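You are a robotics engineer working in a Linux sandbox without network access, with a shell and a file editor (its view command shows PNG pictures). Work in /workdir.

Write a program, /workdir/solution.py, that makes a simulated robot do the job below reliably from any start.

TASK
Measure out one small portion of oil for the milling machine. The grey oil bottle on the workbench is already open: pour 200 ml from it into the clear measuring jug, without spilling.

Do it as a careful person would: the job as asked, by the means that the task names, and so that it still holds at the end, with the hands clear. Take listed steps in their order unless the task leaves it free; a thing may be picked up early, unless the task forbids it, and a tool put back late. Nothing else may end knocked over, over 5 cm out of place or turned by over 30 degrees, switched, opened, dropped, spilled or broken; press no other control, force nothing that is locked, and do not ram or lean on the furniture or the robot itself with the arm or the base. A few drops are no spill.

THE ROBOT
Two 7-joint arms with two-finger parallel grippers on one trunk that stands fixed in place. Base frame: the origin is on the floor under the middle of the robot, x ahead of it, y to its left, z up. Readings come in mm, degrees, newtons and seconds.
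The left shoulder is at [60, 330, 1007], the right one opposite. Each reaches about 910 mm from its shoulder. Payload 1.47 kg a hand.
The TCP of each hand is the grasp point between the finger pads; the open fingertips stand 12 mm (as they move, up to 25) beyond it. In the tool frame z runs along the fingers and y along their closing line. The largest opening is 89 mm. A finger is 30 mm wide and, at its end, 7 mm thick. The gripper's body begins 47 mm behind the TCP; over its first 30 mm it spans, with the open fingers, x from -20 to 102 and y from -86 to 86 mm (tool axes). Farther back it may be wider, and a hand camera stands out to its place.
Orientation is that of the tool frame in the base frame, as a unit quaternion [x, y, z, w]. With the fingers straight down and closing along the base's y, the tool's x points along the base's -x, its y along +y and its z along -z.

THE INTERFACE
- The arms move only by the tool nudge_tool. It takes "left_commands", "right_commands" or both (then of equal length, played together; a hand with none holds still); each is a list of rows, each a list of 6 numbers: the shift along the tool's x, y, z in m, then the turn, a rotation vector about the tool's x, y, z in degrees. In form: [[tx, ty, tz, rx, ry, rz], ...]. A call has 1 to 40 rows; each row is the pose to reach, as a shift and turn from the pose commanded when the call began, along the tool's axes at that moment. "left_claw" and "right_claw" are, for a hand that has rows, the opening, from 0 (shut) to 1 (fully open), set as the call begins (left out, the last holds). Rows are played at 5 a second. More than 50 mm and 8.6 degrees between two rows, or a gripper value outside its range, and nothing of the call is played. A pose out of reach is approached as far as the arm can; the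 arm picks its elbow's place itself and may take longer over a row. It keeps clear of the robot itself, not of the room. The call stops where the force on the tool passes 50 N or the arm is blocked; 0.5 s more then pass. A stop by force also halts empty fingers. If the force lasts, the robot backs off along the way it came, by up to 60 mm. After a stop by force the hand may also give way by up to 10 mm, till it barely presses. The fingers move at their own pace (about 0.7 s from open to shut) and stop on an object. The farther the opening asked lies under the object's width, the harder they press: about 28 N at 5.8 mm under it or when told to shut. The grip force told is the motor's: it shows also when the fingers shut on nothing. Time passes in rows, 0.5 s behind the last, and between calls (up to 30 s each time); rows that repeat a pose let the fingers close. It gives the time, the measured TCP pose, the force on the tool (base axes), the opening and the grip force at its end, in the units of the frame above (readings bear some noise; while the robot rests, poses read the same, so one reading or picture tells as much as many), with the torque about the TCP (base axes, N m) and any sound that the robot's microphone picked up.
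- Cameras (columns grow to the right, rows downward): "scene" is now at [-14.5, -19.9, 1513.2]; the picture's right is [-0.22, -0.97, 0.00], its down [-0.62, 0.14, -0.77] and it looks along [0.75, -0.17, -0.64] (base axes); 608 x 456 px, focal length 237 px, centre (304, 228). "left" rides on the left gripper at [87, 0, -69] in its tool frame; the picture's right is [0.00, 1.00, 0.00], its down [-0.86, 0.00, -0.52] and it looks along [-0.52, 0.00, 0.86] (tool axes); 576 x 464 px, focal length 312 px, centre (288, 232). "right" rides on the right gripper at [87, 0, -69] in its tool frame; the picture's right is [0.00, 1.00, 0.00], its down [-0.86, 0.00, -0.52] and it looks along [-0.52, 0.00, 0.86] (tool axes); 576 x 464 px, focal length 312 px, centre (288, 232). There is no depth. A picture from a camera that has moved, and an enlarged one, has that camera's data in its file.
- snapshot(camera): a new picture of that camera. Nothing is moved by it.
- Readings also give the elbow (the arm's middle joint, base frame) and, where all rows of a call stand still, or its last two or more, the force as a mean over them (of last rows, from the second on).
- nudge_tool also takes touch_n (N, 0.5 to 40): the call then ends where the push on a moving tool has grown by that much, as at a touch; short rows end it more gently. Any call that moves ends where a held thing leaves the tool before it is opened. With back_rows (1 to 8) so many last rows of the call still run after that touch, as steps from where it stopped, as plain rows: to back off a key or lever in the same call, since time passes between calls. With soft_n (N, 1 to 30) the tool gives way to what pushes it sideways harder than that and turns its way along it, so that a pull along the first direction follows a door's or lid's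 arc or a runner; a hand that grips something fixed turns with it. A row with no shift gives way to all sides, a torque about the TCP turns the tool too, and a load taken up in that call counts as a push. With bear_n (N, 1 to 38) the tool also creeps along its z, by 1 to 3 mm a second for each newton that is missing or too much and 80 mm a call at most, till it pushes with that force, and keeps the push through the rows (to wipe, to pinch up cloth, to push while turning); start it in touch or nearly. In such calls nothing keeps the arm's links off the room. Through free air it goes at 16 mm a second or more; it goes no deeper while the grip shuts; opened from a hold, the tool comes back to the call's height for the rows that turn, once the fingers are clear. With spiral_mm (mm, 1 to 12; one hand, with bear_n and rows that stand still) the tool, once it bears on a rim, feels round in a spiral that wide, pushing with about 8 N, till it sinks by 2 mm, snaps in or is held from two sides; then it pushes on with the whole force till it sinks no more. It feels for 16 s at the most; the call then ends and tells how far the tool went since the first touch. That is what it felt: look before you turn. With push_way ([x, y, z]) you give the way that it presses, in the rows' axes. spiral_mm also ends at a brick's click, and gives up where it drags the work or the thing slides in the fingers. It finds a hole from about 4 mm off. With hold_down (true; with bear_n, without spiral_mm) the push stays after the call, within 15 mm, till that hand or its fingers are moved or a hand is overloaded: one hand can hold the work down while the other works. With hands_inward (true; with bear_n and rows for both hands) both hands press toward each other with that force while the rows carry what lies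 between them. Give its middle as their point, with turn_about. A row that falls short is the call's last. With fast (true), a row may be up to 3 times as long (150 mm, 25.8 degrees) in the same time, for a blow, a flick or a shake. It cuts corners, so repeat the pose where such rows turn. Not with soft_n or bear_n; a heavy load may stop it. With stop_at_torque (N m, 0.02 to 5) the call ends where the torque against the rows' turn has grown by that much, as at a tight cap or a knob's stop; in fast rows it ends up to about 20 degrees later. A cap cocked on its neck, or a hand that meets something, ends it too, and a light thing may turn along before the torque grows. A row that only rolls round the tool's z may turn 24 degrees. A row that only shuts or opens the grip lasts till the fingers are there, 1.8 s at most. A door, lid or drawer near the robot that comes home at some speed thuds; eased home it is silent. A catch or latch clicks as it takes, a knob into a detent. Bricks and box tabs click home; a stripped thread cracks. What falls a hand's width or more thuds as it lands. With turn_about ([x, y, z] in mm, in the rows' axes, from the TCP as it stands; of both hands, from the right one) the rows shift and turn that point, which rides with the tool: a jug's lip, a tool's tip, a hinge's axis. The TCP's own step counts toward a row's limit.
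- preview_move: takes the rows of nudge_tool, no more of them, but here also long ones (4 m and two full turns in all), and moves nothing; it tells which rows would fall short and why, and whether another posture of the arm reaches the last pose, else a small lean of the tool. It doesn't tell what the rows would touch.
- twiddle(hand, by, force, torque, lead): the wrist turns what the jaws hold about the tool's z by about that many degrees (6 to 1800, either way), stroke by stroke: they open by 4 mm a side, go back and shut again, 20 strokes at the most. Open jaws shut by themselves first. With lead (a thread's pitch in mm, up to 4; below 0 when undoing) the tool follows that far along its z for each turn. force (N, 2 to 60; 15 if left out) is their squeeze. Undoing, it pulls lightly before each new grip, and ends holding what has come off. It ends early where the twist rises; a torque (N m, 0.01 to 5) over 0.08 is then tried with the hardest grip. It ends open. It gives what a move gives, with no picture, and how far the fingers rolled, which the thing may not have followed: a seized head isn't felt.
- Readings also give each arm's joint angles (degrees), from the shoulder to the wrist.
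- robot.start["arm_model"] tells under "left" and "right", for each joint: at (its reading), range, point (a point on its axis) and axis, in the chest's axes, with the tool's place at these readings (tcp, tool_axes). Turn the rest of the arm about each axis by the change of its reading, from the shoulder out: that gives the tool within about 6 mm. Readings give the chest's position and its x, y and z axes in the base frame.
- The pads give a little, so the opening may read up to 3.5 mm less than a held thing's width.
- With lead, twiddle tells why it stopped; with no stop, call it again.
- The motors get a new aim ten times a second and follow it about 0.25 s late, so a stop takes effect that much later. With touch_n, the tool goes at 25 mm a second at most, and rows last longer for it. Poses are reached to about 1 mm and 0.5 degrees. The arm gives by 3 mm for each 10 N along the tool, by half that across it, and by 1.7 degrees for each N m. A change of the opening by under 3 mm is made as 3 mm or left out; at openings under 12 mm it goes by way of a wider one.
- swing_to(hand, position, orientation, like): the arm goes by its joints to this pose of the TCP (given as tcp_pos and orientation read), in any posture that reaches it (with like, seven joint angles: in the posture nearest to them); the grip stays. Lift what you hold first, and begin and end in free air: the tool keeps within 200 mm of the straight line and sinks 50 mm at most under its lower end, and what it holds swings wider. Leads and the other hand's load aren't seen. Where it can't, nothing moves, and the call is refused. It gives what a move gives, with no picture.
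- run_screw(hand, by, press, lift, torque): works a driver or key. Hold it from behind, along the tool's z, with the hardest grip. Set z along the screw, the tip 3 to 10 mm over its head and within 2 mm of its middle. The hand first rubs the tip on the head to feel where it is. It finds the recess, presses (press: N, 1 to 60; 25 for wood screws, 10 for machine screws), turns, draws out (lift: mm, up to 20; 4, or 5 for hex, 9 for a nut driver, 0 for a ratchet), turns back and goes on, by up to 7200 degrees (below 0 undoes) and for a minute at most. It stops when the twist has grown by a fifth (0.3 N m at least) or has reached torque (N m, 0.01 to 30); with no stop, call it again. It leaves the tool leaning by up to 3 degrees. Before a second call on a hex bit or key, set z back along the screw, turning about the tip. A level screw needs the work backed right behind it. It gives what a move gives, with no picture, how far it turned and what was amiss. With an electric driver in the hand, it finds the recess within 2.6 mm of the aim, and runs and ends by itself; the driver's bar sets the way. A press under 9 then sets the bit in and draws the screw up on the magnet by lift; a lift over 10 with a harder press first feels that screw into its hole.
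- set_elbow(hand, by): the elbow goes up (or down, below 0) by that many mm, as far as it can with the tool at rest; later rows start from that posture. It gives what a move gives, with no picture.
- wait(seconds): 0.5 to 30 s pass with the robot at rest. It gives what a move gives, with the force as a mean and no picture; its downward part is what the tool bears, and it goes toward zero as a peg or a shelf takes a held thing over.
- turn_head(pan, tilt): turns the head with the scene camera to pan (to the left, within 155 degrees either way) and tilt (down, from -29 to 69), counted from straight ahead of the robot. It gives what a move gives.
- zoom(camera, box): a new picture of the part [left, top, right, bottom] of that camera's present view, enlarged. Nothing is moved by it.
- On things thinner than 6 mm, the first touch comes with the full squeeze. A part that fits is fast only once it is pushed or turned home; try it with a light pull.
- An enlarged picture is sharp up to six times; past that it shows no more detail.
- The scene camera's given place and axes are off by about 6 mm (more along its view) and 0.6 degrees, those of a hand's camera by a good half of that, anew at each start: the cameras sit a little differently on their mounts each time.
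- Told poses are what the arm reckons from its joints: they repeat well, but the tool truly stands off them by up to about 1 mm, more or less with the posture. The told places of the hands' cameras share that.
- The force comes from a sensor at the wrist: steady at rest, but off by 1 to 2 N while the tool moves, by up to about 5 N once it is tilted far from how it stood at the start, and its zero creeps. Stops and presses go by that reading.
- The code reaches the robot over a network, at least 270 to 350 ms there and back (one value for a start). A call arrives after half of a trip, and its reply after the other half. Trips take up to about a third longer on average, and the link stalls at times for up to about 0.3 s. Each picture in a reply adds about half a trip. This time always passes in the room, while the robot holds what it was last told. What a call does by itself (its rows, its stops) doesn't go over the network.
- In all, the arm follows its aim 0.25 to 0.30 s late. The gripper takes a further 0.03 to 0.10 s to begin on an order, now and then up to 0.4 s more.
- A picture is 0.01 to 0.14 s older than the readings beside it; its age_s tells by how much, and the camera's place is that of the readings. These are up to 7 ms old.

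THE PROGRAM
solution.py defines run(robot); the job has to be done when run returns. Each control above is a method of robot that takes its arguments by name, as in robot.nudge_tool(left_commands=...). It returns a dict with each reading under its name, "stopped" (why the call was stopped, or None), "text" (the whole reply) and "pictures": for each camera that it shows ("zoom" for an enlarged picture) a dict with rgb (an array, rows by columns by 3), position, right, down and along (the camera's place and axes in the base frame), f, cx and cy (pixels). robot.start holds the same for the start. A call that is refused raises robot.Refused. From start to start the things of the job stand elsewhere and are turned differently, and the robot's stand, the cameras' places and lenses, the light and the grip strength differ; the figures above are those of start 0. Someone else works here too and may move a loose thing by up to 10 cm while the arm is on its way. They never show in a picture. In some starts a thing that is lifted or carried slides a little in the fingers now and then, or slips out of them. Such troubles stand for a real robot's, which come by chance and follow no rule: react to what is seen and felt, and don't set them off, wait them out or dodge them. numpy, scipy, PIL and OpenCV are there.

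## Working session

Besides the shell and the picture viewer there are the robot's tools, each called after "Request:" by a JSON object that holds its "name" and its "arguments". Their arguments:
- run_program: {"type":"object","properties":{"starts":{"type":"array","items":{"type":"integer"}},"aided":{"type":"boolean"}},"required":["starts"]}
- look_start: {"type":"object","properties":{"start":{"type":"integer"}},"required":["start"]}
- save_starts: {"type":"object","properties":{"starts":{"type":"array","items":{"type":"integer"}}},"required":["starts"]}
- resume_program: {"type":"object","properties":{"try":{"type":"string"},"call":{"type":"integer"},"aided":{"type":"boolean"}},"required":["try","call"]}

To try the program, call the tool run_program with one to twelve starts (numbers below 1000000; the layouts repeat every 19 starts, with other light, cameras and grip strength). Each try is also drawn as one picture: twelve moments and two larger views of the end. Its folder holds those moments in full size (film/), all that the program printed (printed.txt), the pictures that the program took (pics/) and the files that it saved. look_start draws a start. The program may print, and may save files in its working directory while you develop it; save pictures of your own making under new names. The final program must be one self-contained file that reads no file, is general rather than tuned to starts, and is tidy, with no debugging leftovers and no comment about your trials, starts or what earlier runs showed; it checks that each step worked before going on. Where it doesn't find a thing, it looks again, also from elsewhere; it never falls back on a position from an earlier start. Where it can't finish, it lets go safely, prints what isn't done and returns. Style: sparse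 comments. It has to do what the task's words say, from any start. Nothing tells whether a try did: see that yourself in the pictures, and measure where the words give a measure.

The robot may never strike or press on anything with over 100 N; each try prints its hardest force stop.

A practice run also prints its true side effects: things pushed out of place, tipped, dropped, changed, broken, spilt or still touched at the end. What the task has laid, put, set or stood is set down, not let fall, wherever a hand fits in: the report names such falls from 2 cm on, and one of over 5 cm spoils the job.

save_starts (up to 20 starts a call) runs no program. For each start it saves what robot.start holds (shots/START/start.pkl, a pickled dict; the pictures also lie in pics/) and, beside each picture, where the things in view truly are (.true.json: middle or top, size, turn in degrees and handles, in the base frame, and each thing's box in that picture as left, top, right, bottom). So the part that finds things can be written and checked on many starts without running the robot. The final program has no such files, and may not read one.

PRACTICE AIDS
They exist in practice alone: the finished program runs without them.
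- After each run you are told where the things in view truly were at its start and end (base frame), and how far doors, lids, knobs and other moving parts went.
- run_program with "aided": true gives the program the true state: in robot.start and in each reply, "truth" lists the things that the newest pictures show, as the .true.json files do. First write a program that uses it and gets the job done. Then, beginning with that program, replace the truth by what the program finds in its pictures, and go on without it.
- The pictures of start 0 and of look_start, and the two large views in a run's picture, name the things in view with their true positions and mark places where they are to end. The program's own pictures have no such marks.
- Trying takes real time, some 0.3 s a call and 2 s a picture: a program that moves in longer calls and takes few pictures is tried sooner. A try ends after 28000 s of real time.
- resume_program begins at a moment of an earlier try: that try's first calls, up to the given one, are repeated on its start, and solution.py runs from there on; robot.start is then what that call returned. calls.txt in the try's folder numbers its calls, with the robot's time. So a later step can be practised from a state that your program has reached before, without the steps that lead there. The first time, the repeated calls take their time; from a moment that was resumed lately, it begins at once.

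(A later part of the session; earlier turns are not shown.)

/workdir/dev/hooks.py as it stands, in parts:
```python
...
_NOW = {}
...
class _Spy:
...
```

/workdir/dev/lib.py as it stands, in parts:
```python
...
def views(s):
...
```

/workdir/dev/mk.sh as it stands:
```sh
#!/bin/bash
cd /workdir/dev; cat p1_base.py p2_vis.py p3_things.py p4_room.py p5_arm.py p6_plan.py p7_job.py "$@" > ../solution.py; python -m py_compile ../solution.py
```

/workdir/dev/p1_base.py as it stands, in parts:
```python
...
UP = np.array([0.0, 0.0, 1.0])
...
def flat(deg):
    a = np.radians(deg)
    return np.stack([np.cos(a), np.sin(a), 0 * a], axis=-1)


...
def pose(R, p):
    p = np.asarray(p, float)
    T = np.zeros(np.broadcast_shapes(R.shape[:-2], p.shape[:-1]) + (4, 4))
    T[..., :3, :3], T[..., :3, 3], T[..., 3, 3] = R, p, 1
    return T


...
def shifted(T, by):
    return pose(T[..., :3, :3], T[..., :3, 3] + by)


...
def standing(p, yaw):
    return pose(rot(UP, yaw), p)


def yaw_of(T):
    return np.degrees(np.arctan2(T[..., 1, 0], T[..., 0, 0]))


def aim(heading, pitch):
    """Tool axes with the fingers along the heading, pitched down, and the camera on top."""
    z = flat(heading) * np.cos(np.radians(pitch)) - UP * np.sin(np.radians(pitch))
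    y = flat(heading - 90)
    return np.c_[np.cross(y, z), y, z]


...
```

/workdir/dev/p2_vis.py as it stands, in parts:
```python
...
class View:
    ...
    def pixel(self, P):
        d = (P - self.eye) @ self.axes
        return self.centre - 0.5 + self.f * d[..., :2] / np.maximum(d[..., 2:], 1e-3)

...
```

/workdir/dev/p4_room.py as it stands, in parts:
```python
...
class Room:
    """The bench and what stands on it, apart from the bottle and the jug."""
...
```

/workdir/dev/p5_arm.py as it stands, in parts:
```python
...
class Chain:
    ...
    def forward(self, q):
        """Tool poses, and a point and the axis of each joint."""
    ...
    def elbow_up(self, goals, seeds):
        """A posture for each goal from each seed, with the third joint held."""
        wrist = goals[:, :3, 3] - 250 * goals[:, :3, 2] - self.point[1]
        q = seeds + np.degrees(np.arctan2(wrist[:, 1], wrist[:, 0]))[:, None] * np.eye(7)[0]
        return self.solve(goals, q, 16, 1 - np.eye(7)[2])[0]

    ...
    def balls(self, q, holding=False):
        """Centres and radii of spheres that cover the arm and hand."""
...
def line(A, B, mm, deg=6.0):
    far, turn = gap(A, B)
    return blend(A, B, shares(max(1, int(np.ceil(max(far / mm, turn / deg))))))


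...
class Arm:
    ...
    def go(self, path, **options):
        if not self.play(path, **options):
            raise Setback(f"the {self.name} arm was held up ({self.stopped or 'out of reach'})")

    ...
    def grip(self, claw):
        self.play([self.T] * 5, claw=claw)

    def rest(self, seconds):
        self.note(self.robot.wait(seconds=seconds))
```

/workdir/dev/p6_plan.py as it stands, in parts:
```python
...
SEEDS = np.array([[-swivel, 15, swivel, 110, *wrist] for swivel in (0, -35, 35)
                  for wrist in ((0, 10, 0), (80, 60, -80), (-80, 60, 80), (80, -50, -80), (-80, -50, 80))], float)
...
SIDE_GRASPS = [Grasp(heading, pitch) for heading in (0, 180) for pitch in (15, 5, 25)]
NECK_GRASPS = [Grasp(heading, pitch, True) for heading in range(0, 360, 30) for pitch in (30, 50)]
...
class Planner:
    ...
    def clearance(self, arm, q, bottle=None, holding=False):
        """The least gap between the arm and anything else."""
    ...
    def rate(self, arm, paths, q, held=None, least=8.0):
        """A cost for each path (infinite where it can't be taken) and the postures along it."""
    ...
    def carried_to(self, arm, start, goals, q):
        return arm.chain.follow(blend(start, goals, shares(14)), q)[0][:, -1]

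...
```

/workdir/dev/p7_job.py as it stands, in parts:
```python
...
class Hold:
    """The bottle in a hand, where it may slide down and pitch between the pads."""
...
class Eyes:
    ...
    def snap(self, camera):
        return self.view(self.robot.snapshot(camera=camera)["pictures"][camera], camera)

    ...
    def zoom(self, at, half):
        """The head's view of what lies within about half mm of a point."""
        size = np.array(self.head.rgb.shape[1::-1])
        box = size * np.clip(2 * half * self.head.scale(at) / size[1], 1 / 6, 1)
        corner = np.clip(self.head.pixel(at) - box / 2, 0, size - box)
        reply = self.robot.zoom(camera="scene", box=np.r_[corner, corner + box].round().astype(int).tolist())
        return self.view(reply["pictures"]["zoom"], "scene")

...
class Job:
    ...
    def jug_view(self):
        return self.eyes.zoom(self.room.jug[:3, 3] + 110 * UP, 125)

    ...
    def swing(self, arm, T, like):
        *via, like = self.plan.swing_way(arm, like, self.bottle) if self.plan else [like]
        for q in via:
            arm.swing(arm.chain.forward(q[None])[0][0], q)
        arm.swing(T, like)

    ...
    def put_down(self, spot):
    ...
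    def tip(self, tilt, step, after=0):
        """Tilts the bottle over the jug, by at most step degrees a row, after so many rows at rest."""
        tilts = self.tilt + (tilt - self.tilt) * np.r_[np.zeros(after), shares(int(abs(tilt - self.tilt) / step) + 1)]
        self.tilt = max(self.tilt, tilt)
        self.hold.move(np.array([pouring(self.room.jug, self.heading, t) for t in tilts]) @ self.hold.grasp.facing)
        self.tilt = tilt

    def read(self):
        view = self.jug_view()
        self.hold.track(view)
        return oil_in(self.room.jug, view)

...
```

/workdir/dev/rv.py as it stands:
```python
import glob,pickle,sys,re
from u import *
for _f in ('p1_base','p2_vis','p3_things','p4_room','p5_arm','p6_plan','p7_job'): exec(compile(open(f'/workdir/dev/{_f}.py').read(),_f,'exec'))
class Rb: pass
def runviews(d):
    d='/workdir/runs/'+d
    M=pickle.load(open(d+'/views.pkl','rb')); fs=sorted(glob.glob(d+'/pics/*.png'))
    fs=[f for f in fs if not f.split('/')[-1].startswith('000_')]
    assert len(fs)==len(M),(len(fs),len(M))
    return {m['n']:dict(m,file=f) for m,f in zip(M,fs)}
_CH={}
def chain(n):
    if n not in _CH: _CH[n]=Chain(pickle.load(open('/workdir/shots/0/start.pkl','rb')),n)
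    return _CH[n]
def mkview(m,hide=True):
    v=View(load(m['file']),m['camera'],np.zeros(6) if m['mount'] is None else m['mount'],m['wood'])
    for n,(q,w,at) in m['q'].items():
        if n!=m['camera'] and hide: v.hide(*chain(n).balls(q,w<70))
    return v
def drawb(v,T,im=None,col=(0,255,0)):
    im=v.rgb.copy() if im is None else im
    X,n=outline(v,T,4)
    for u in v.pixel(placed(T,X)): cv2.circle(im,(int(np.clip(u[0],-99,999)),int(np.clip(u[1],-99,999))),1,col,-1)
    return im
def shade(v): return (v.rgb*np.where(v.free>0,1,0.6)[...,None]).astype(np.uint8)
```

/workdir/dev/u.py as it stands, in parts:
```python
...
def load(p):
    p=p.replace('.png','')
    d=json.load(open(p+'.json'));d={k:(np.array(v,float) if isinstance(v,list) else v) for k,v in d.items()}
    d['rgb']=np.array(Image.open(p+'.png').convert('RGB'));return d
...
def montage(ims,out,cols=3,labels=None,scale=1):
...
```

View /tmp/m.png

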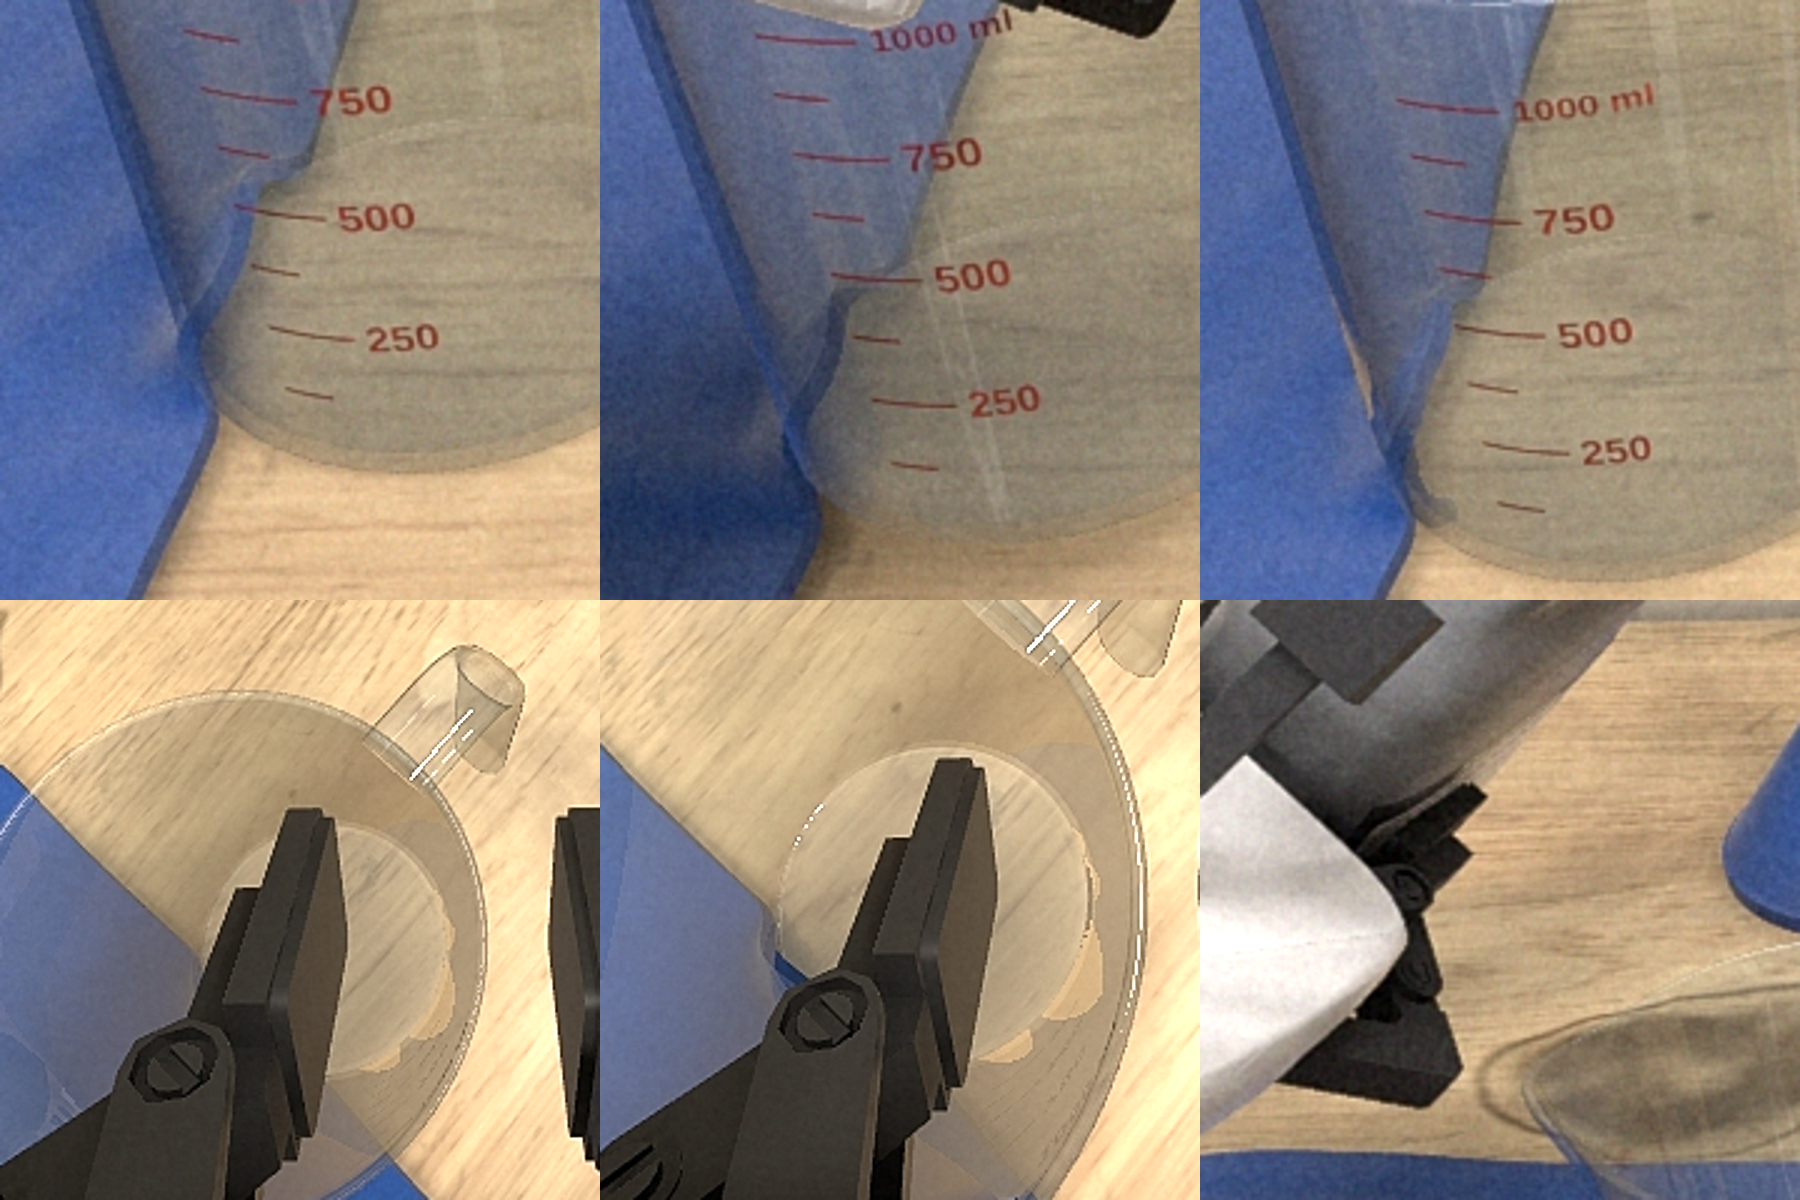

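```bash
cd /workdir/dev; python - <<'E'
import json,glob
for s in range(19):
    t=json.load(open(glob.glob(f'/workdir/shots/{s}/pics/*scene*.true.json')[0]))
    t=t if isinstance(t,list) else t.get('things',t)
    d={x['name']:x for x in t}
    j=d['measuring jug']; c=d.get('microfibre cloth')
    print(s,j['centre'],j.get('yaw'),j.get('tilt'),c and [round(a-b) for a,b in zip(c['centre'],j['centre'])],c and c.get('size'))
print(d.keys())
E
cat > ../solution.py <<'E'
import numpy as np
from scipy.spatial.transform import Rotation as Rot
def run(robot):
    R=Rot.from_quat(robot.start["left_orientation"]).as_matrix()
    def mv(d,n):
        rows=[list(R.T@np.array(d)/1000*(k+1)/n)+[0,0,0] for k in range(n)]
        return robot.nudge_tool(left_commands=rows)
    def look(tag):
        w=robot.wait(seconds=1.5)
        z=robot.zoom(camera="scene",box=[150,130,330,265])
        print(tag,w["left_tcp_pos"],w.get("left_mean force"),[(t["name"][:9],t["centre"],t.get("tilt")) for t in z.get("truth",[]) if t["name"] in("measuring jug","microfibre cloth")])
    look(0)
    for d in (15,15,20,30,30,30):
        mv([0,0,d],5); look(d)
E
```

```text
0 [798.0, 54.0, 954.0] -91.0 2 None None
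1 [698.0, 104.0, 954.0] -91.0 2 None None
2 [698.0, 104.0, 954.0] -91.0 2 None None
3 [798.0, 254.0, 954.0] -91.0 2 None None
4 [748.0, 104.0, 954.0] -91.0 2 None None
5 [748.0, 254.0, 954.0] -91.0 2 None None
6 [798.0, 204.0, 954.0] -91.0 2 None None
7 [648.0, 204.0, 954.0] -91.0 2 None None
8 [748.0, 104.0, 954.0] -91.0 2 None None
9 [698.0, 204.0, 954.0] -91.0 2 None None
10 [698.0, 204.0, 954.0] -91.0 2 None None
11 [748.0, 154.0, 954.0] -91.0 2 None None
12 [698.0, 104.0, 954.0] -91.0 2 None None
13 [798.0, 104.0, 954.0] -91.0 2 None None
14 [798.0, 154.0, 954.0] -91.0 2 None None
15 [798.0, 104.0, 954.0] -91.0 2 None None
16 [748.0, 154.0, 954.0] -91.0 2 None None
17 [648.0, 104.0, 954.0] -91.0 2 None None
18 [798.0, 104.0, 954.0] -91.0 2 None None
dict_keys(['way oil bottle', 'measuring jug'])
```

Request:
{"name": "resume_program", "arguments": {"try": "011_start9", "call": 27, "aided": true}}

```text
start 9: the program ran to its end; ended at 74 s after 20 calls; force stops 0; side effects: jug was pushed out of place; rag was pushed out of place; jug is still touched; picture: runs/012_start9/film.png
truly, at the start (base frame, mm): way oil bottle middle [539.0, -13.0, 991.0], turned 115.0 degrees; measuring jug middle [698.0, 204.0, 954.0], turned -91.0 degrees
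truly, at the end (base frame, mm): way oil bottle middle [539.0, -13.0, 991.0], turned 115.0 degrees; measuring jug middle [697.0, 205.0, 1091.0], turned -88.0 degrees; spray button middle [800.0, -30.0, 1051.0], slid to -0.0 (shut 0.0, open 4.0); microfibre cloth middle [697.0, 375.0, 911.0], its own corners [[533.0, 521.0, 884.0], [586.0, 209.0, 918.0], [744.0, 233.0, 901.0], [855.0, 515.0, 883.0]], 77% lying open; oil spray can middle [800.0, -30.0, 964.0], turned -90.0 degrees; lid middle [850.0, 100.0, 891.0], turned -90.0 degrees; deburring stone middle [610.0, -390.0, 892.0], turned 0.0 degrees; left workbench drawer middle [717.0, 129.0, 757.0], slid to 0.0 (shut 0.0, open 465.0); job card middle [600.0, -200.0, 881.0], turned -90.0 degrees; parts scale tare button middle [584.0, -655.0, 899.0], slid to -0.0 (shut 0.0, open 2.0)
truly, parts that move: spray button slides from 0 (shut) to 4 (open) mm: -0 at the start, -0 to -0 on the way, -0 at the end; left workbench drawer slides from 0 (shut) to 465 (open) mm: 0 at the start, 0 to 0 on the way, 0 at the end; parts scale tare button slides from 0 (shut) to 2 (open) mm: -0 at the start, -0 to -0 on the way, -0 at the end
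0 [655.6, 187.2, 1022.0] [0.12, 1.14, 2.76] [('measuring', [698.0, 207.0, 954.0], 2), ('microfibr', [700.0, 419.0, 883.0], None)]
15 [656.1, 186.7, 1036.4] [-0.19, 0.86, -0.4] [('measuring', [697.0, 204.0, 966.0], 3), ('microfibr', [699.0, 418.0, 883.0], None)]
15 [655.7, 186.9, 1051.7] [-0.35, 0.81, -0.39] [('measuring', [696.0, 205.0, 982.0], 3), ('microfibr', [698.0, 416.0, 884.0], None)]
20 [656.1, 186.8, 1071.7] [-0.44, 0.87, -0.49] [('measuring', [697.0, 205.0, 1002.0], 4), ('microfibr', [697.0, 411.0, 887.0], None)]
30 [656.3, 187.0, 1101.4] [-0.42, 0.81, -0.63] [('measuring', [697.0, 205.0, 1031.0], 4), ('microfibr', [697.0, 402.0, 893.0], None)]
30 [656.4, 187.4, 1130.9] [-0.49, 0.81, -0.61] [('measuring', [697.0, 205.0, 1061.0], 4), ('microfibr', [697.0, 390.0, 901.0], None)]
30 [656.4, 187.8, 1161.1] [-0.43, 0.8, -0.7] [('measuring', [697.0, 205.0, 1091.0], 4), ('microfibr', [697.0, 375.0, 911.0], None)]
```

```bash
cd /workdir/dev; tail -25 ../runs/011_start1/log.txt | cut -c1-200; tail -8 ../runs/011_start1/calls.txt
cat > res.py <<'E'


# ---- resume helper (development)
import pickle as _pk2
def resumed(robot, folder, n, holding=None):
    """A Job as it stood at picture number n of an earlier try."""
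    d = "/workdir/runs/" + folder
    start = dict(_pk2.load(open("/workdir/shots/0/start.pkl", "rb")))
    start.update({k: v for k, v in robot.start.items()})
    class R:
        def __getattr__(s, k): return getattr(robot, k)
    r = R(); r.start = start
    job = Job(r)
    M = _pk2.load(open(d + "/views.pkl", "rb"))
    m = [x for x in M if x["n"] <= n][-1]
    for x in M:
        if x["mount"] is not None: job.eyes.mounts[x["camera"]], job.eyes.wood[x["camera"]] = x["mount"], x["wood"]
    job.eyes.mounts.setdefault("right", np.zeros(6))
    room, bottle = _pk2.load(open(d + "/room0.pkl", "rb"))
    job.room = Room.__new__(Room); job.room.__dict__.update(room)
    if m["jug"] is not None: job.room.jug = m["jug"]
    job.bottle = job.origin = bottle if m["bottle"] is None else m["bottle"]
    job.eyes.head = job.eyes.snap("scene")
    job.plan = Planner(job.arms, job.room, job.eyes.head.eye)
    if holding:
        g = [g for g in SIDE_GRASPS + NECK_GRASPS if np.allclose(g.tool, m["grasp"])][0]
        job.hold = Hold(job.arms[holding], g); job.hold.held = m["held"]
        B = job.arms[holding].at @ m["held"] @ np.linalg.inv(g.facing)
        job.tilt = np.degrees(np.arccos(B[2, 2])); job.heading = round(yaw_of(B) / 10) * 10
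    return job
E
cat > exp2.py <<'E'
def run(robot):
    robot = _Spy(robot)
    job = resumed(robot, "011_start1", 999, "left")
    print(job.tilt, job.heading, job.read())
    for t in (80, 84, 86, 88, 89, 90):
        job.tip(t, 2.5); job.hold.arm.rest(1.5); print(t, job.read())
    job.tip(66, 4); job.hold.arm.rest(2); print(job.read())
E
./mk.sh hooks.py res.py exp2.py
```

```text
dose 86.8 81.76 561.58 26.15 4.01 [-0.6 -1.2 -7.3]
  #66 nudge_tool left 1 88.4 [ 742.5  244.2 1079.1] [ 49  48 -67 113 -20 -63 -28] F [-0.5 -1.3 -7.2] M [0.1, 0.15, 0.15] 57.2  
 track 67 [-3.  1.  0.] 0.72 0.31 [ 751.1  211.1 1082.2] ([754.0, 214.0, 1082.0], -29.0, 83)
dose 88.4 82.53 526.58 31.53 3.67 [-0.5 -1.3 -7.2]
  #68 nudge_tool left 1 89.9 [ 743.3  245.5 1077.9] [ 48  48 -67 113 -20 -63 -29] F [-0.7 -0.7 -6.6] M [0.11, 0.16, 0.06] 57.2  
 track 69 [-3.  1.  0.] 0.7 0.32 [ 751.9  212.4 1080.7] ([755.0, 215.0, 1080.0], -29.0, 84)
dose 89.9 83.3 491.58 53.63 8.87 [-0.7 -0.7 -6.6]
  #70 nudge_tool left 1 92.3 [ 743.6  245.6 1077.1] [ 48  49 -67 113 -20 -63 -29] F [-0.8 -1.  -6.6] M [0.09, 0.12, 0.12] 57.2  
 track 71 [-3.  1.  0.] 0.7 0.31 [ 752.2  212.5 1079.6] ([755.0, 215.0, 1079.0], -29.0, 84)
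dose 92.3 84.0 459.88 92.58 15.66 [-0.8 -1.  -6.6]
  #72 nudge_tool left 1 93.8 [ 743.8  245.5 1076.9] [ 48  49 -67 113 -19 -64 -30] F [-0.9 -0.9 -6.4] M [0.1, 0.11, 0.11] 57.2  
 track 73 [-3.  1.  0.] 0.7 0.3 [ 752.4  212.4 1079.1] ([755.0, 215.0, 1078.0], -29.0, 85)
dose 93.8 84.7 428.08 121.16 17.32 [-0.9 -0.9 -6.4]
  #74 nudge_tool left 1 95.4 [ 743.8  245.5 1076.8] [ 48  49 -67 113 -19 -64 -30] F [-1.  -0.9 -6.1] M [0.09, 0.12, 0.1] 57.2  
 track 75 [-3.  2.  0.] 0.7 0.31 [ 751.8  212.2 1079.1] ([755.0, 215.0, 1078.0], -29.0, 85)
dose 95.4 84.69 428.5 141.24 15.7 [-1.  -0.9 -6.1]
  #76 nudge_tool left 1 97.0 [ 743.4  246.3 1076.9] [ 49  49 -67 114 -18 -63 -30] F [-0.9 -0.8 -6. ] M [0.09, 0.12, 0.09] 57.2  
 track 77 [-3.  1.  0.] 0.72 0.3 [ 752.6  213.3 1079.1] ([755.0, 215.0, 1078.0], -28.0, 85)
dose 97.0 84.6 432.47 159.81 12.08 [-0.9 -0.8 -6. ]
  #78 nudge_tool left 1 98.7 [ 743.5  246.  1077.1] [ 48  49 -67 113 -19 -64 -30] F [-1.  -0.7 -5.7] M [0.08, 0.12, 0.08] 57.2  
 track 79 [-3.  1.  0.] 0.72 0.31 [ 752.2  212.9 1079.6] ([755.0, 215.0, 1079.0], -29.0, 85)
dose 98.7 84.63 431.38 173.15 9.67 [-1.  -0.7 -5.7]
  #80 nudge_tool left 10 102.1 [ 739.   239.2 1088.3] [ 46  38 -62 113 -31 -56 -12] F [-0.8 -0.8 -5.8] M [0.0, 0.15, 0.1] 57.2  
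 track 81 [1.5 0.  3. ] 0.53 0.26 [ 750.7  210.8 1094.7] ([751.0, 210.0, 1098.0], -29.0, 63)
end 185.24
76 97.0 s nudge_tool
77 97.4 s zoom
78 98.7 s nudge_tool
79 99.1 s zoom
80 102.1 s nudge_tool
81 102.4 s zoom
82 102.9 s zoom
83 103.6 s snapshot
```

Request:
{"name": "resume_program", "arguments": {"try": "011_start1", "call": 80, "aided": true}}

```text
start 1: the program ran to its end; ended at 135 s after 23 calls; force stops 0; side effects: way oil tipped; spilled 7 ml, which were soaked up; picture: runs/013_start1/film.png
truly, at the start (base frame, mm): way oil bottle middle [561.0, -144.0, 991.0], turned -43.0 degrees; measuring jug middle [698.0, 104.0, 954.0], turned -91.0 degrees
truly, at the end (base frame, mm): way oil bottle middle [753.0, 212.0, 1094.0], turned -29.0 degrees; measuring jug middle [698.0, 105.0, 953.0], turned -90.0 degrees; microfibre cloth middle [700.0, 319.0, 883.0], its own corners [[536.0, 488.0, 884.0], [534.0, 164.0, 883.0], [854.0, 155.0, 883.0], [859.0, 479.0, 883.0]], 100% lying open; lid middle [850.0, 0.0, 891.0], turned -90.0 degrees; funnel middle [1030.0, 130.0, 942.0], turned -90.0 degrees; spray button middle [800.0, -130.0, 1051.0], slid to -0.0 (shut 0.0, open 4.0); deburring stone middle [610.0, -490.0, 892.0], turned 0.0 degrees; left workbench drawer middle [717.0, 29.0, 757.0], slid to 0.0 (shut 0.0, open 465.0); oil spray can middle [800.0, -130.0, 964.0], turned -90.0 degrees; job card middle [600.0, -300.0, 881.0], turned -90.0 degrees; ear defenders middle [1050.0, -70.0, 921.0], turned -90.0 degrees
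truly, parts that move: spray button slides from 0 (shut) to 4 (open) mm: -0 at the start, -0 to -0 on the way, -0 at the end; left workbench drawer slides from 0 (shut) to 465 (open) mm: 0 at the start, 0 to 0 on the way, 0 at the end
62.618604083718765 -30 184.04957367059816
80 184.25005228869665
84 199.9095431262046
86 233.31209164777192
88 295.99720905044757
89 355.13092419377676
90 399.3707629060056
397.0980610521067
```

```bash
cd /workdir; ls runs | tail -4; ls dev/res.py dev/exp2.py; cat runs/013_start1/printed.txt; ls runs/013_start1/pics | tail -5; ls runs/012_start9/pics
```

```text
011_start7
011_start9
012_start9
013_start1
dev/exp2.py
dev/res.py
62.618604083718765 -30 184.04957367059816
80 184.25005228869665
84 199.9095431262046
86 233.31209164777192
88 295.99720905044757
89 355.13092419377676
90 399.3707629060056
397.0980610521067
118_zoom.png
122_zoom.json
122_zoom.png
125_zoom.json
125_zoom.png
037_zoom.json
037_zoom.png
041_zoom.json
041_zoom.png
044_zoom.json
044_zoom.png
048_zoom.json
048_zoom.png
052_zoom.json
052_zoom.png
056_zoom.json
056_zoom.png
059_zoom.json
059_zoom.png
```

```bash
cd /workdir/dev; sed -n 1,48p ../runs/011_start1/log.txt | cut -c1-170; python -c "
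from u import *
d='/workdir/runs/012_start9/pics/'
montage([d+f for f in ('037_zoom.png','048_zoom.png','052_zoom.png','059_zoom.png')],'/tmp/m.png',cols=2)
"
```

```text
   TRUTH way oil bottle ([561.0, -144.0, 991.0], -43.0, 0)
   TRUTH measuring jug ([698.0, 104.0, 954.0], -91.0, 2)
  #1 swing_to right 0 3.2 [ 480.1 -400.6 1249.9] [ 11 -45 -19 132   4  38 -21] F [ 0.2  0.3 -0.2] M [-0.03, 0.0, -0.05] 88.8  
  #2 swing_to left 0 6.7 [ 480.4  319.8 1250.4] [ 12 -45  -9 134   1  36  -9] F [-0.3 -1.  -0.4] M [0.12, -0.07, 0.09] 88.8  
 fit_jug 19 [694.3 120.7 885.2 y0.7 t2.0] 0.91
survey 5.2 879.95 500.0 490.0 [559.5 -144.5 879.9 y137.3 t0.0] [694.3 120.7 885.2 y0.7 t2.0]
pouring_hold True 0.32
  #20 swing_to left 0 32.5 [ 464.1  -56.8 1128.8] [ 42 -10   4 144   5 -29  -3] F [-0.1 -0.5 -0.4] M [0.01, -0.04, 0.01] 88.8  
 fit_bottle 21 [559.5 -144.5 879.9 y137.3 t0.0] -> [559.7 -144.4 879.9 y137.0 t0.0] 0.87
  #23 nudge_tool left 4 35.1 [464.5 -55.7 999.2] [ 40  12   4 148   2 -55  -1] F [-0.8 -0.8 -0.3] M [0.03, -0.05, 0.1] 88.8  
 fit_bottle 24 [559.7 -144.4 879.9 y137.0 t0.0] -> [559.5 -144.4 879.9 y136.4 t0.0] 0.79
  #26 nudge_tool left 2 37.6 [503.6 -91.6 984.2] [ 44  21   0 137   0 -53   0] F [-0.5 -0.9 -0.3] M [0.04, -0.05, 0.1] 88.8  
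 fit_bottle 27 [559.5 -144.4 879.9 y136.4 t0.0] -> [558.3 -143.9 879.9 y136.3 t0.0] 0.72
  #29 nudge_tool left 4 40.4 [ 542.2 -128.4  970.3] [ 43  29   0 125   0 -50   0] F [-0.2 -1.  -0.1] M [0.06, -0.01, 0.07] 88.8  
 fit_bottle 30 [559.5 -144.4 879.9 y136.4 t0.0] -> [559.8 -144.6 879.9 y136.5 t0.0] 0.88
  #33 nudge_tool left 5 45.4 [ 542.4 -128.1  970.4] [ 43  29   0 125   0 -49   0] F [ 0.4 -0.4 -0.6] M [-0.07, -0.03, 0.09] 57.2  
  #34 nudge_tool left 5 47.2 [ 542.1 -128.   992.1] [ 43  26   0 126   0 -46   0] F [-0.4 -0.7 -7.3] M [0.13, 0.07, 0.04] 57.2  
 track 36 [0.  0.  1.5] 0.77 0.46 [ 558.7 -145.6 1013.5] ([560.0, -145.0, 1013.0], -44.0, 0)
taken left side 180 weight 7.74
 fit_jug 37 [695.1 120.9 884.0 y0.7 t2.0] 0.91
  #38 nudge_tool left 11 54.1 [ 543.   -29.9 1007.5] [ 60  21  -6 129  49 -52 -21] F [-0.5 -1.5 -7.7] M [0.13, 0.09, 0.17] 57.2  
 track 39 [0.  1.  1.5] 0.75 0.42 [ 565.4  -37.6 1029.4] ([567.0, -37.0, 1029.0], -15.0, 0)
 fit_jug 40 [695.0 120.8 884.3 y0.7 t1.9] 0.91
  #41 nudge_tool left 11 58.4 [ 527.7  130.8 1027.8] [ 46  -2 -15 158  16 -50  -8] F [-0.3 -1.  -7.3] M [0.13, 0.15, 0.1] 57.2  
 track 42 [0.  1.  1.5] 0.73 0.43 [ 550.   122.  1049.3] ([551.0, 122.0, 1049.0], -18.0, 1)
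 fit_jug 43 [693.8 113.3 881.1 y-6.5 t3.5] 0.04
 fit_jug 44 [742.5 39.6 882.1 y51.8 t5.0] 0.29
  #45 nudge_tool left 11 64.0 [ 596.3  268.2 1038.7] [ 27  15 -47 135 -62 -63  37] F [-0.4 -1.  -7.9] M [0.12, 0.08, 0.12] 57.2  
 track 46 [1.5 0.  1.5] 0.82 0.4 [ 616.1  253.9 1058.3] ([617.0, 254.0, 1060.0], -32.0, 1)
 fit_jug 47 [695.0 120.8 884.3 y0.7 t2.0] 0.91
  #48 nudge_tool left 11 68.3 [ 756.5  267.6 1029.7] [ 15  42 -37  94 -57 -60  57] F [-0.4 -0.9 -7.7] M [0.13, 0.09, 0.11] 57.2  
 track 49 [1.5 0.  1.5] 0.82 0.38 [ 776.5  254.4 1049.8] ([778.0, 254.0, 1051.0], -30.0, 1)
 fit_jug 50 [695.0 120.9 884.4 y0.8 t2.0] 0.91
  #51 nudge_tool left 13 73.2 [ 729.4  222.  1112.6] [ 43  28 -56 112 -43 -48   6] F [-0.1 -1.4 -7.8] M [0.06, 0.14, 0.15] 57.2  
 track 52 [-1.5  1.   3. ] 0.77 0.44 [ 740.6  194.  1126.9] ([744.0, 195.0, 1127.0], -30.0, 45)
 fit_jug 53 [695.0 120.9 884.4 y0.8 t2.0] 0.91
  #54 nudge_tool left 14 78.0 [ 743.3  244.7 1080.4] [ 48  46 -66 113 -22 -62 -24] F [-0.8 -1.3 -7.4] M [0.07, 0.16, 0.15] 57.2  
 track 55 [-1.5  1.   1.5] 0.72 0.34 [ 752.7  213.  1083.8] ([755.0, 214.0, 1084.0], -29.0, 78)
dose 78.0 77.86 721.58 0.0 0.0 [-0.8 -1.3 -7.4]
  #56 nudge_tool left 1 79.5 [ 742.6  244.7 1078. ] [ 48  46 -66 113 -22 -62 -25] F [-0.6 -1.  -7.5] M [0.08, 0.17, 0.11] 57.2  
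 track 57 [-3.  2.  0.] 0.7 0.34 [ 750.8  211.7 1082.7] ([754.0, 214.0, 1082.0], -29.0, 79)
dose 79.5 78.85 691.58 0.0 0.0 [-0.6 -1.  -7.5]
  #58 nudge_tool left 1 81.1 [ 743.8  245.3 1076.8] [ 49  47 -66 114 -21 -61 -26] F [-1.2 -1.1 -7.3] M [0.09, 0.19, 0.14] 57.2  
 track 59 [-1.5  1.   1.5] 0.73 0.33 [ 753.7  213.6 1079.4] ([756.0, 215.0, 1080.0], -28.0, 80)
dose 81.1 79.56 661.58 1.98 0.64 [-1.2 -1.1 -7.3]
  #60 nudge_tool left 1 83.5 [ 742.9  244.1 1078.5] [ 48  47 -66 113 -21 -62 -26] F [-1.  -1.1 -7.6] M [0.08, 0.14, 0.14] 57.2  
 track 61 [-1.5  0.   1.5] 0.7 0.32 [ 752.7  212.4 1080.9] ([755.0, 214.0, 1082.0], -29.0, 81)
dose 83.5 80.22 631.58 12.92 3.23 [-1.  -1.1 -7.6]
```

View /tmp/m.png

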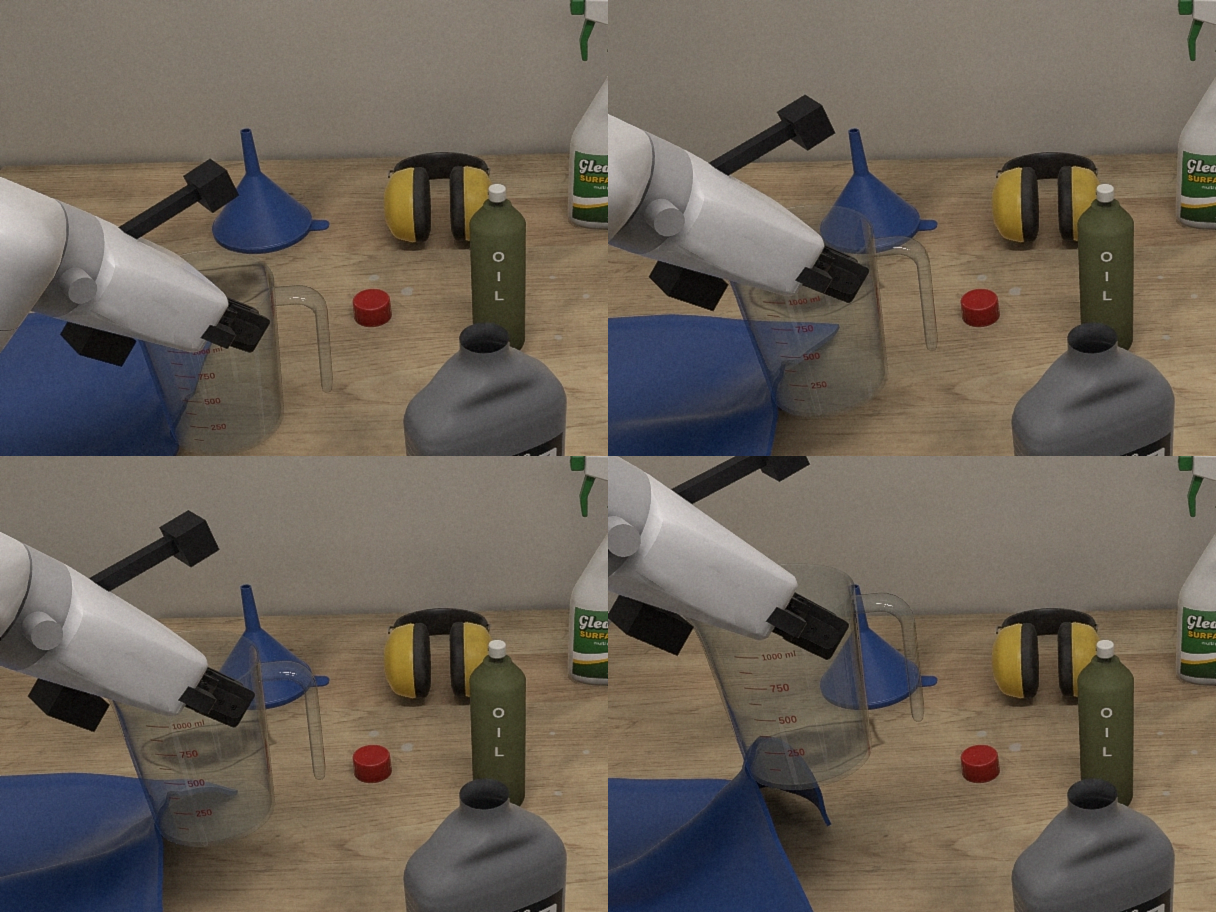

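```bash
cd /workdir/dev; cat > exp3.py <<'E'
def run(robot):
    robot = _Spy(robot)
    job = resumed(robot, "011_start1", 20, None)
    M = [x for x in _pk2.load(open("/workdir/runs/011_start1/views.pkl", "rb")) if x["n"] == 49][0]
    arm = job.arms["left"]; g = SIDE_GRASPS[3]; job.hold = Hold(arm, g)
    assert np.allclose(g.tool, M["grasp"])
    J = job.room.jug
    spot = standing([J[0, 3] + 55, J[1, 3] + 178, job.room.level + 4], -30) @ g.facing
    job.put_down(spot)
    R = aim(-30, 45)
    T = pose(R, J[:3, 3] + 136 * J[:3, 2] + 56 * flat(240) - 4 * flat(-30))
    above = shifted(T, 70 * UP)
    qs = arm.chain.elbow_up(np.array([above]), SEEDS[:1])
    print("jug pose", qs[0], job.plan.clearance(arm, qs, job.bottle))
    job.swing(arm, above, qs[0])
    arm.grip(0.4)
    arm.go(line(arm.T, T, 10))
    arm.grip(0)
    arm.go(line(arm.T, shifted(T, 6 * UP), 3))
    arm.rest(1); f0 = arm.force; job.jug_view()
    for d in range(5, 50, 5):
        arm.go(line(arm.T, shifted(T, 6 * UP + d * flat(250)), 5))
        arm.rest(0.8); job.jug_view()
        print(d, arm.force - f0, _NOW["measuring jug"], _NOW["microfibre cloth"][0], _NOW.get("way oil bottle"))
E
./mk.sh hooks.py res.py exp3.py
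```

```text
(no output)
```

Request:
{"name": "resume_program", "arguments": {"try": "011_start1", "call": 48, "aided": true}}

```text
start 1: the program crashed; ended at 83 s after 8 calls; force stops 0; side effects: none; picture: runs/014_start1/film.png
truly, at the start (base frame, mm): way oil bottle middle [561.0, -144.0, 991.0], turned -43.0 degrees; measuring jug middle [698.0, 104.0, 954.0], turned -91.0 degrees
truly, at the end (base frame, mm): way oil bottle middle [750.0, 299.0, 995.0], turned -30.0 degrees; measuring jug middle [698.0, 104.0, 954.0], turned -90.0 degrees; microfibre cloth middle [700.0, 319.0, 883.0], its own corners [[536.0, 488.0, 884.0], [534.0, 165.0, 883.0], [854.0, 155.0, 883.0], [859.0, 479.0, 883.0]], 100% lying open; deburring stone middle [610.0, -490.0, 892.0], turned 0.0 degrees; job card middle [600.0, -300.0, 881.0], turned -90.0 degrees; left workbench drawer middle [717.0, 29.0, 757.0], slid to 0.0 (shut 0.0, open 465.0); lid middle [850.0, 0.0, 891.0], turned -90.0 degrees
truly, parts that move: spray button slides from 0 (shut) to 4 (open) mm: -0 at the start, -0 to -0 on the way, -0 at the end; left workbench drawer slides from 0 (shut) to 465 (open) mm: 0 at the start, 0 to 0 on the way, 0 at the end
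Traceback (most recent call last):
  File "solution.py", line 1337, in run
    job.put_down(spot)
    ~~~~~~~~~~~~^^^^^^
  File "solution.py", line 1118, in put_down
    self.withdraw()
    ~~~~~~~~~~~~~^^
  File "solution.py", line 1130, in withdraw
    arm.go(line(arm.T, T, 30))
    ~~~~~~^^^^^^^^^^^^^^^^^^^^
  File "solution.py", line 678, in go
    raise Setback(f"the {self.name} arm was held up ({self.stopped or 'out of reach'})")
<run_path>.Setback: the left arm was held up (stopped in row 2 (left hand): the arm was blocked; the commanded pose is now the measured one)
```

```bash
cd /workdir/runs/014_start1; cut -c1-260 log.txt; tail -9 calls.txt; ls film pics | tail -22
```

```text
   TRUTH way oil bottle ([778.0, 254.0, 1051.0], -30.0, 1)
   TRUTH measuring jug ([698.0, 104.0, 954.0], -91.0, 2)
  #2 nudge_tool left 7 71.6 [728.8 310.8 996.7] [ 11  43 -37 101 -57 -67  51] F [-0.2 -1.1 -7.2] M [0.17, 0.17, 0.09] 57.2  
 track 3 [0. 0. 0.] 0.79 0.43 [ 749.6  298.6 1018.1] ([750.0, 298.0, 1018.0], -30.0, 1)
 fit_jug 4 [695.5 120.8 883.7 y0.7 t2.0] 0.91
  #5 nudge_tool left 32 78.2 [728.5 310.8 974.5] [ 11  46 -38 101 -54 -69  48] F [-0.7 -0.8 -4.5] M [0.09, 0.09, 0.09] 57.2 stopped in row 22 (left hand): the force on the tool changed by as much as was asked; the commanded pose now lies on the row's line, as 
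   TRUTH way oil bottle ([750.0, 299.0, 995.0], -30.0, 0)
  #6 nudge_tool left 5 80.5 [728.5 310.8 974.4] [ 11  46 -38 101 -54 -69  48] F [-0.5 -0.9 -0.1] M [0.07, -0.03, 0.09] 88.8  
  #7 nudge_tool left 4 82.1 [ 636.2  361.7 1002.9] [ 11  34 -45 119 -62 -77  43] F [-0.6 -0.4  0. ] M [0.06, -0.04, 0.08] 88.8  
  #8 nudge_tool left 5 83.3 [ 636.5  362.3 1008.1] [ 11  33 -45 119 -62 -77  43] F [-0.3 -1.  -0.9] M [0.02, -0.12, 0.1] 88.8 stopped in row 2 (left hand): the arm was blocked; the commanded pose is now the measured one 
48 68.3 s nudge_tool
49 68.6 s snapshot
50 71.6 s nudge_tool
51 71.9 s zoom
52 72.5 s zoom
53 78.2 s nudge_tool
54 80.5 s nudge_tool
55 82.1 s nudge_tool
56 83.3 s nudge_tool
film:
00_0s.png
01_7s.png
02_18s.png
03_23s.png
04_32s.png
05_43s.png
06_49s.png
07_60s.png
08_68s.png
09_69s.png
10_83s.png
11_83s.png

pics:
061_scene.json
061_scene.png
063_zoom.json
063_zoom.png
064_zoom.json
064_zoom.png
```

View /workdir/runs/014_start1/film.png

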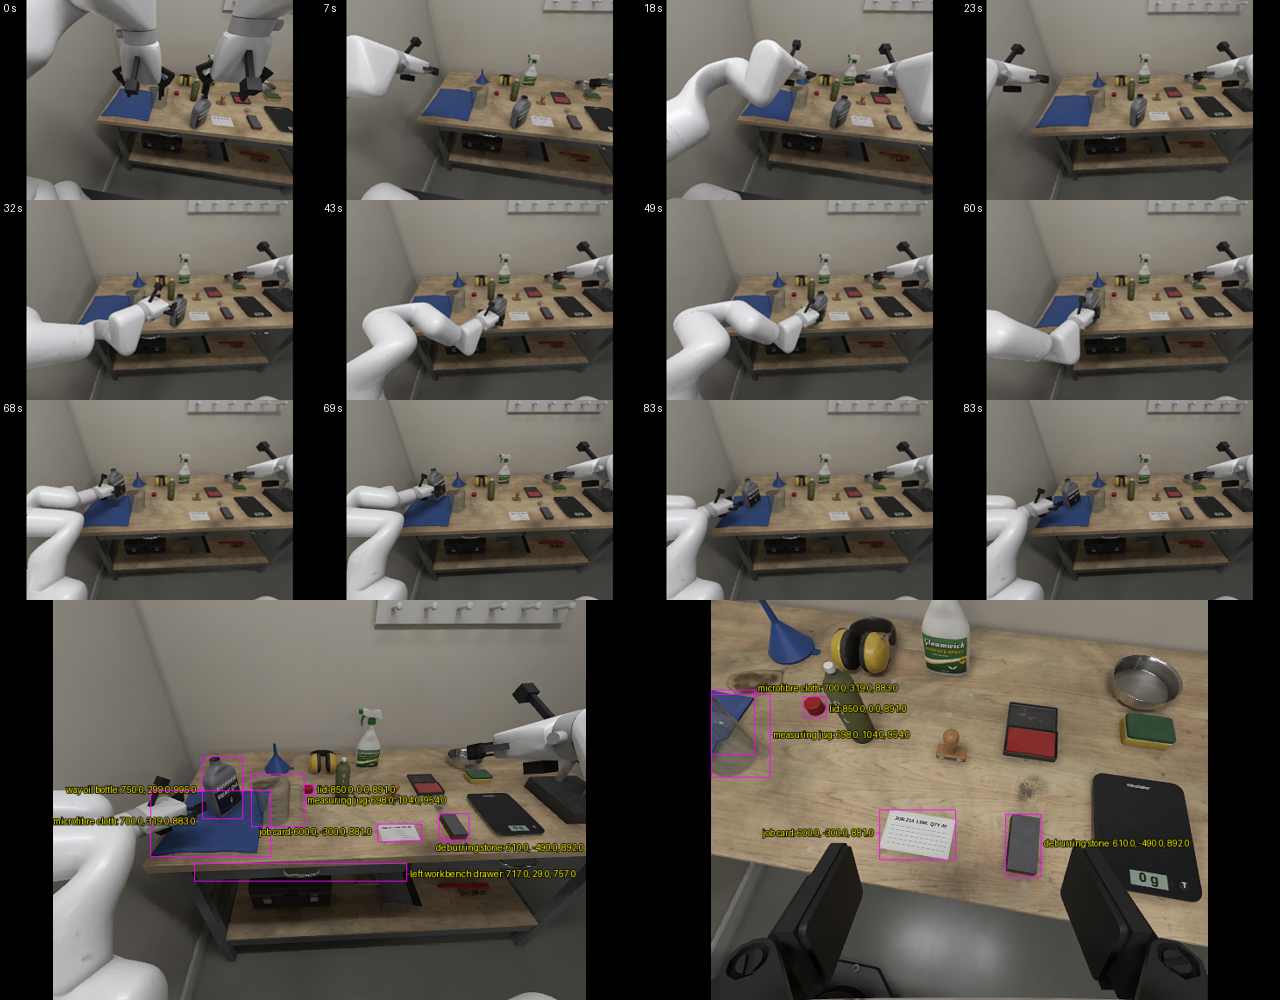

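```bash
cd /workdir/dev; python - <<'E'
from rv import *
c=chain('left'); print(c.low,c.high)
q=np.array([11,33,-45,119,-62,-77,43.])
P,r=c.balls(q); print(np.c_[P,r][:12])
room,b=pickle.load(open('../runs/011_start1/room0.pkl','rb')); print(room['left'],room['front'])
T,Pj,A=c.forward(q[None]); print(Pj[0])
# wall position from the scene picture
V=runviews('011_start1'); m=[x for x in V.values() if x['camera']=='scene'][0]; v=mkview(m)
im=v.rgb.copy()
for y in (500,550,600,650,700):
    for x in np.arange(300,1200,20):
        u=v.pixel(np.array([x,y,0.])); cv2.circle(im,(int(u[0]),int(u[1])),1,(255,0,0),-1)
Image.fromarray(cv2.resize(im,None,fx=2,fy=2)).save('/tmp/m.png')
E
```

```text
[-175. -116. -175.   -3. -175.  -95. -175.] [175. 118. 175. 181. 175. 178. 175.]
[[ 159.8  341.  1154.2   70. ]
 [ 258.8  321.7 1228.5   55. ]
 [ 223.9  384.7 1258.5   55. ]
 [ 327.8  427.  1230.7   58. ]
 [ 377.4  435.4 1153.9   50. ]
 [ 426.5  502.  1113.9   50. ]
 [ 471.7  566.  1056.6   48. ]
 [ 443.6  535.9 1020.1   48. ]
 [ 427.   485.5 1074.6   48. ]
 [ 469.   461.4 1062.2   44. ]
 [ 511.   437.3 1049.8   50. ]
 [ 543.1  395.9 1037.3   42. ]]
490.0 500.0
[[  60.1  329.8 1006.8]
 [  60.1  329.8 1006.8]
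 [ 216.7  299.3 1252.5]
 [ 254.4  329.8 1232.3]
 [ 443.6  535.9 1020.1]
 [ 443.6  535.9 1020.1]
 [ 511.2  437.2 1049.7]]
```

View /tmp/m.png

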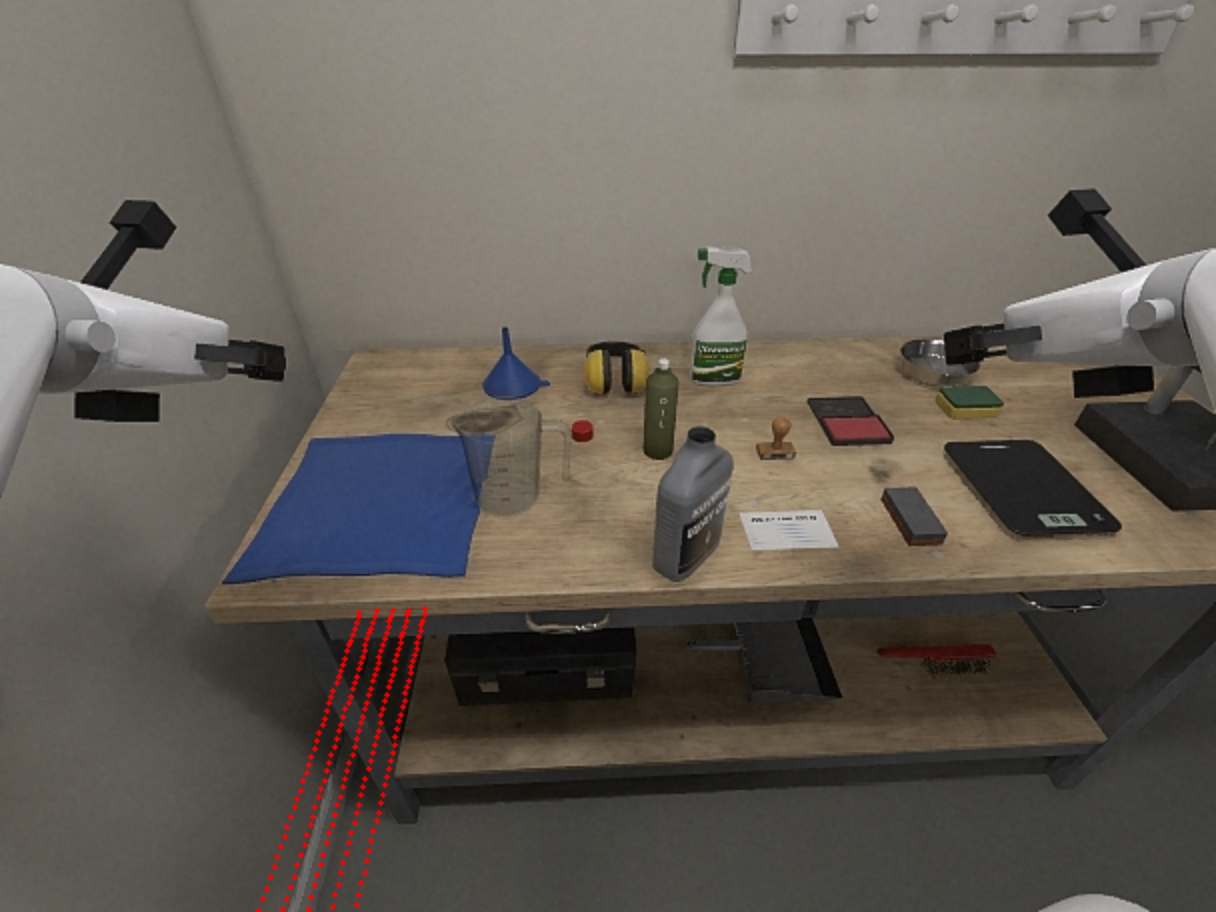

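```bash
cd /workdir/dev; python - <<'E'
s=open('exp3.py').read()
s=s.replace("job.room.level + 4], -30) @ g.facing","job.room.level + 4], -5) @ g.facing\n    c = job.plan.rate(arm, (spot @ g.way_in[::-1])[None], job.plan.carried_to(arm, arm.T, (spot @ g.tool)[None], arm.q))[0]; print('cost', c); assert np.isfinite(c[0])")
open('exp3.py','w').write(s)
E
./mk.sh hooks.py res.py exp3.py
```

```text
(no output)
```

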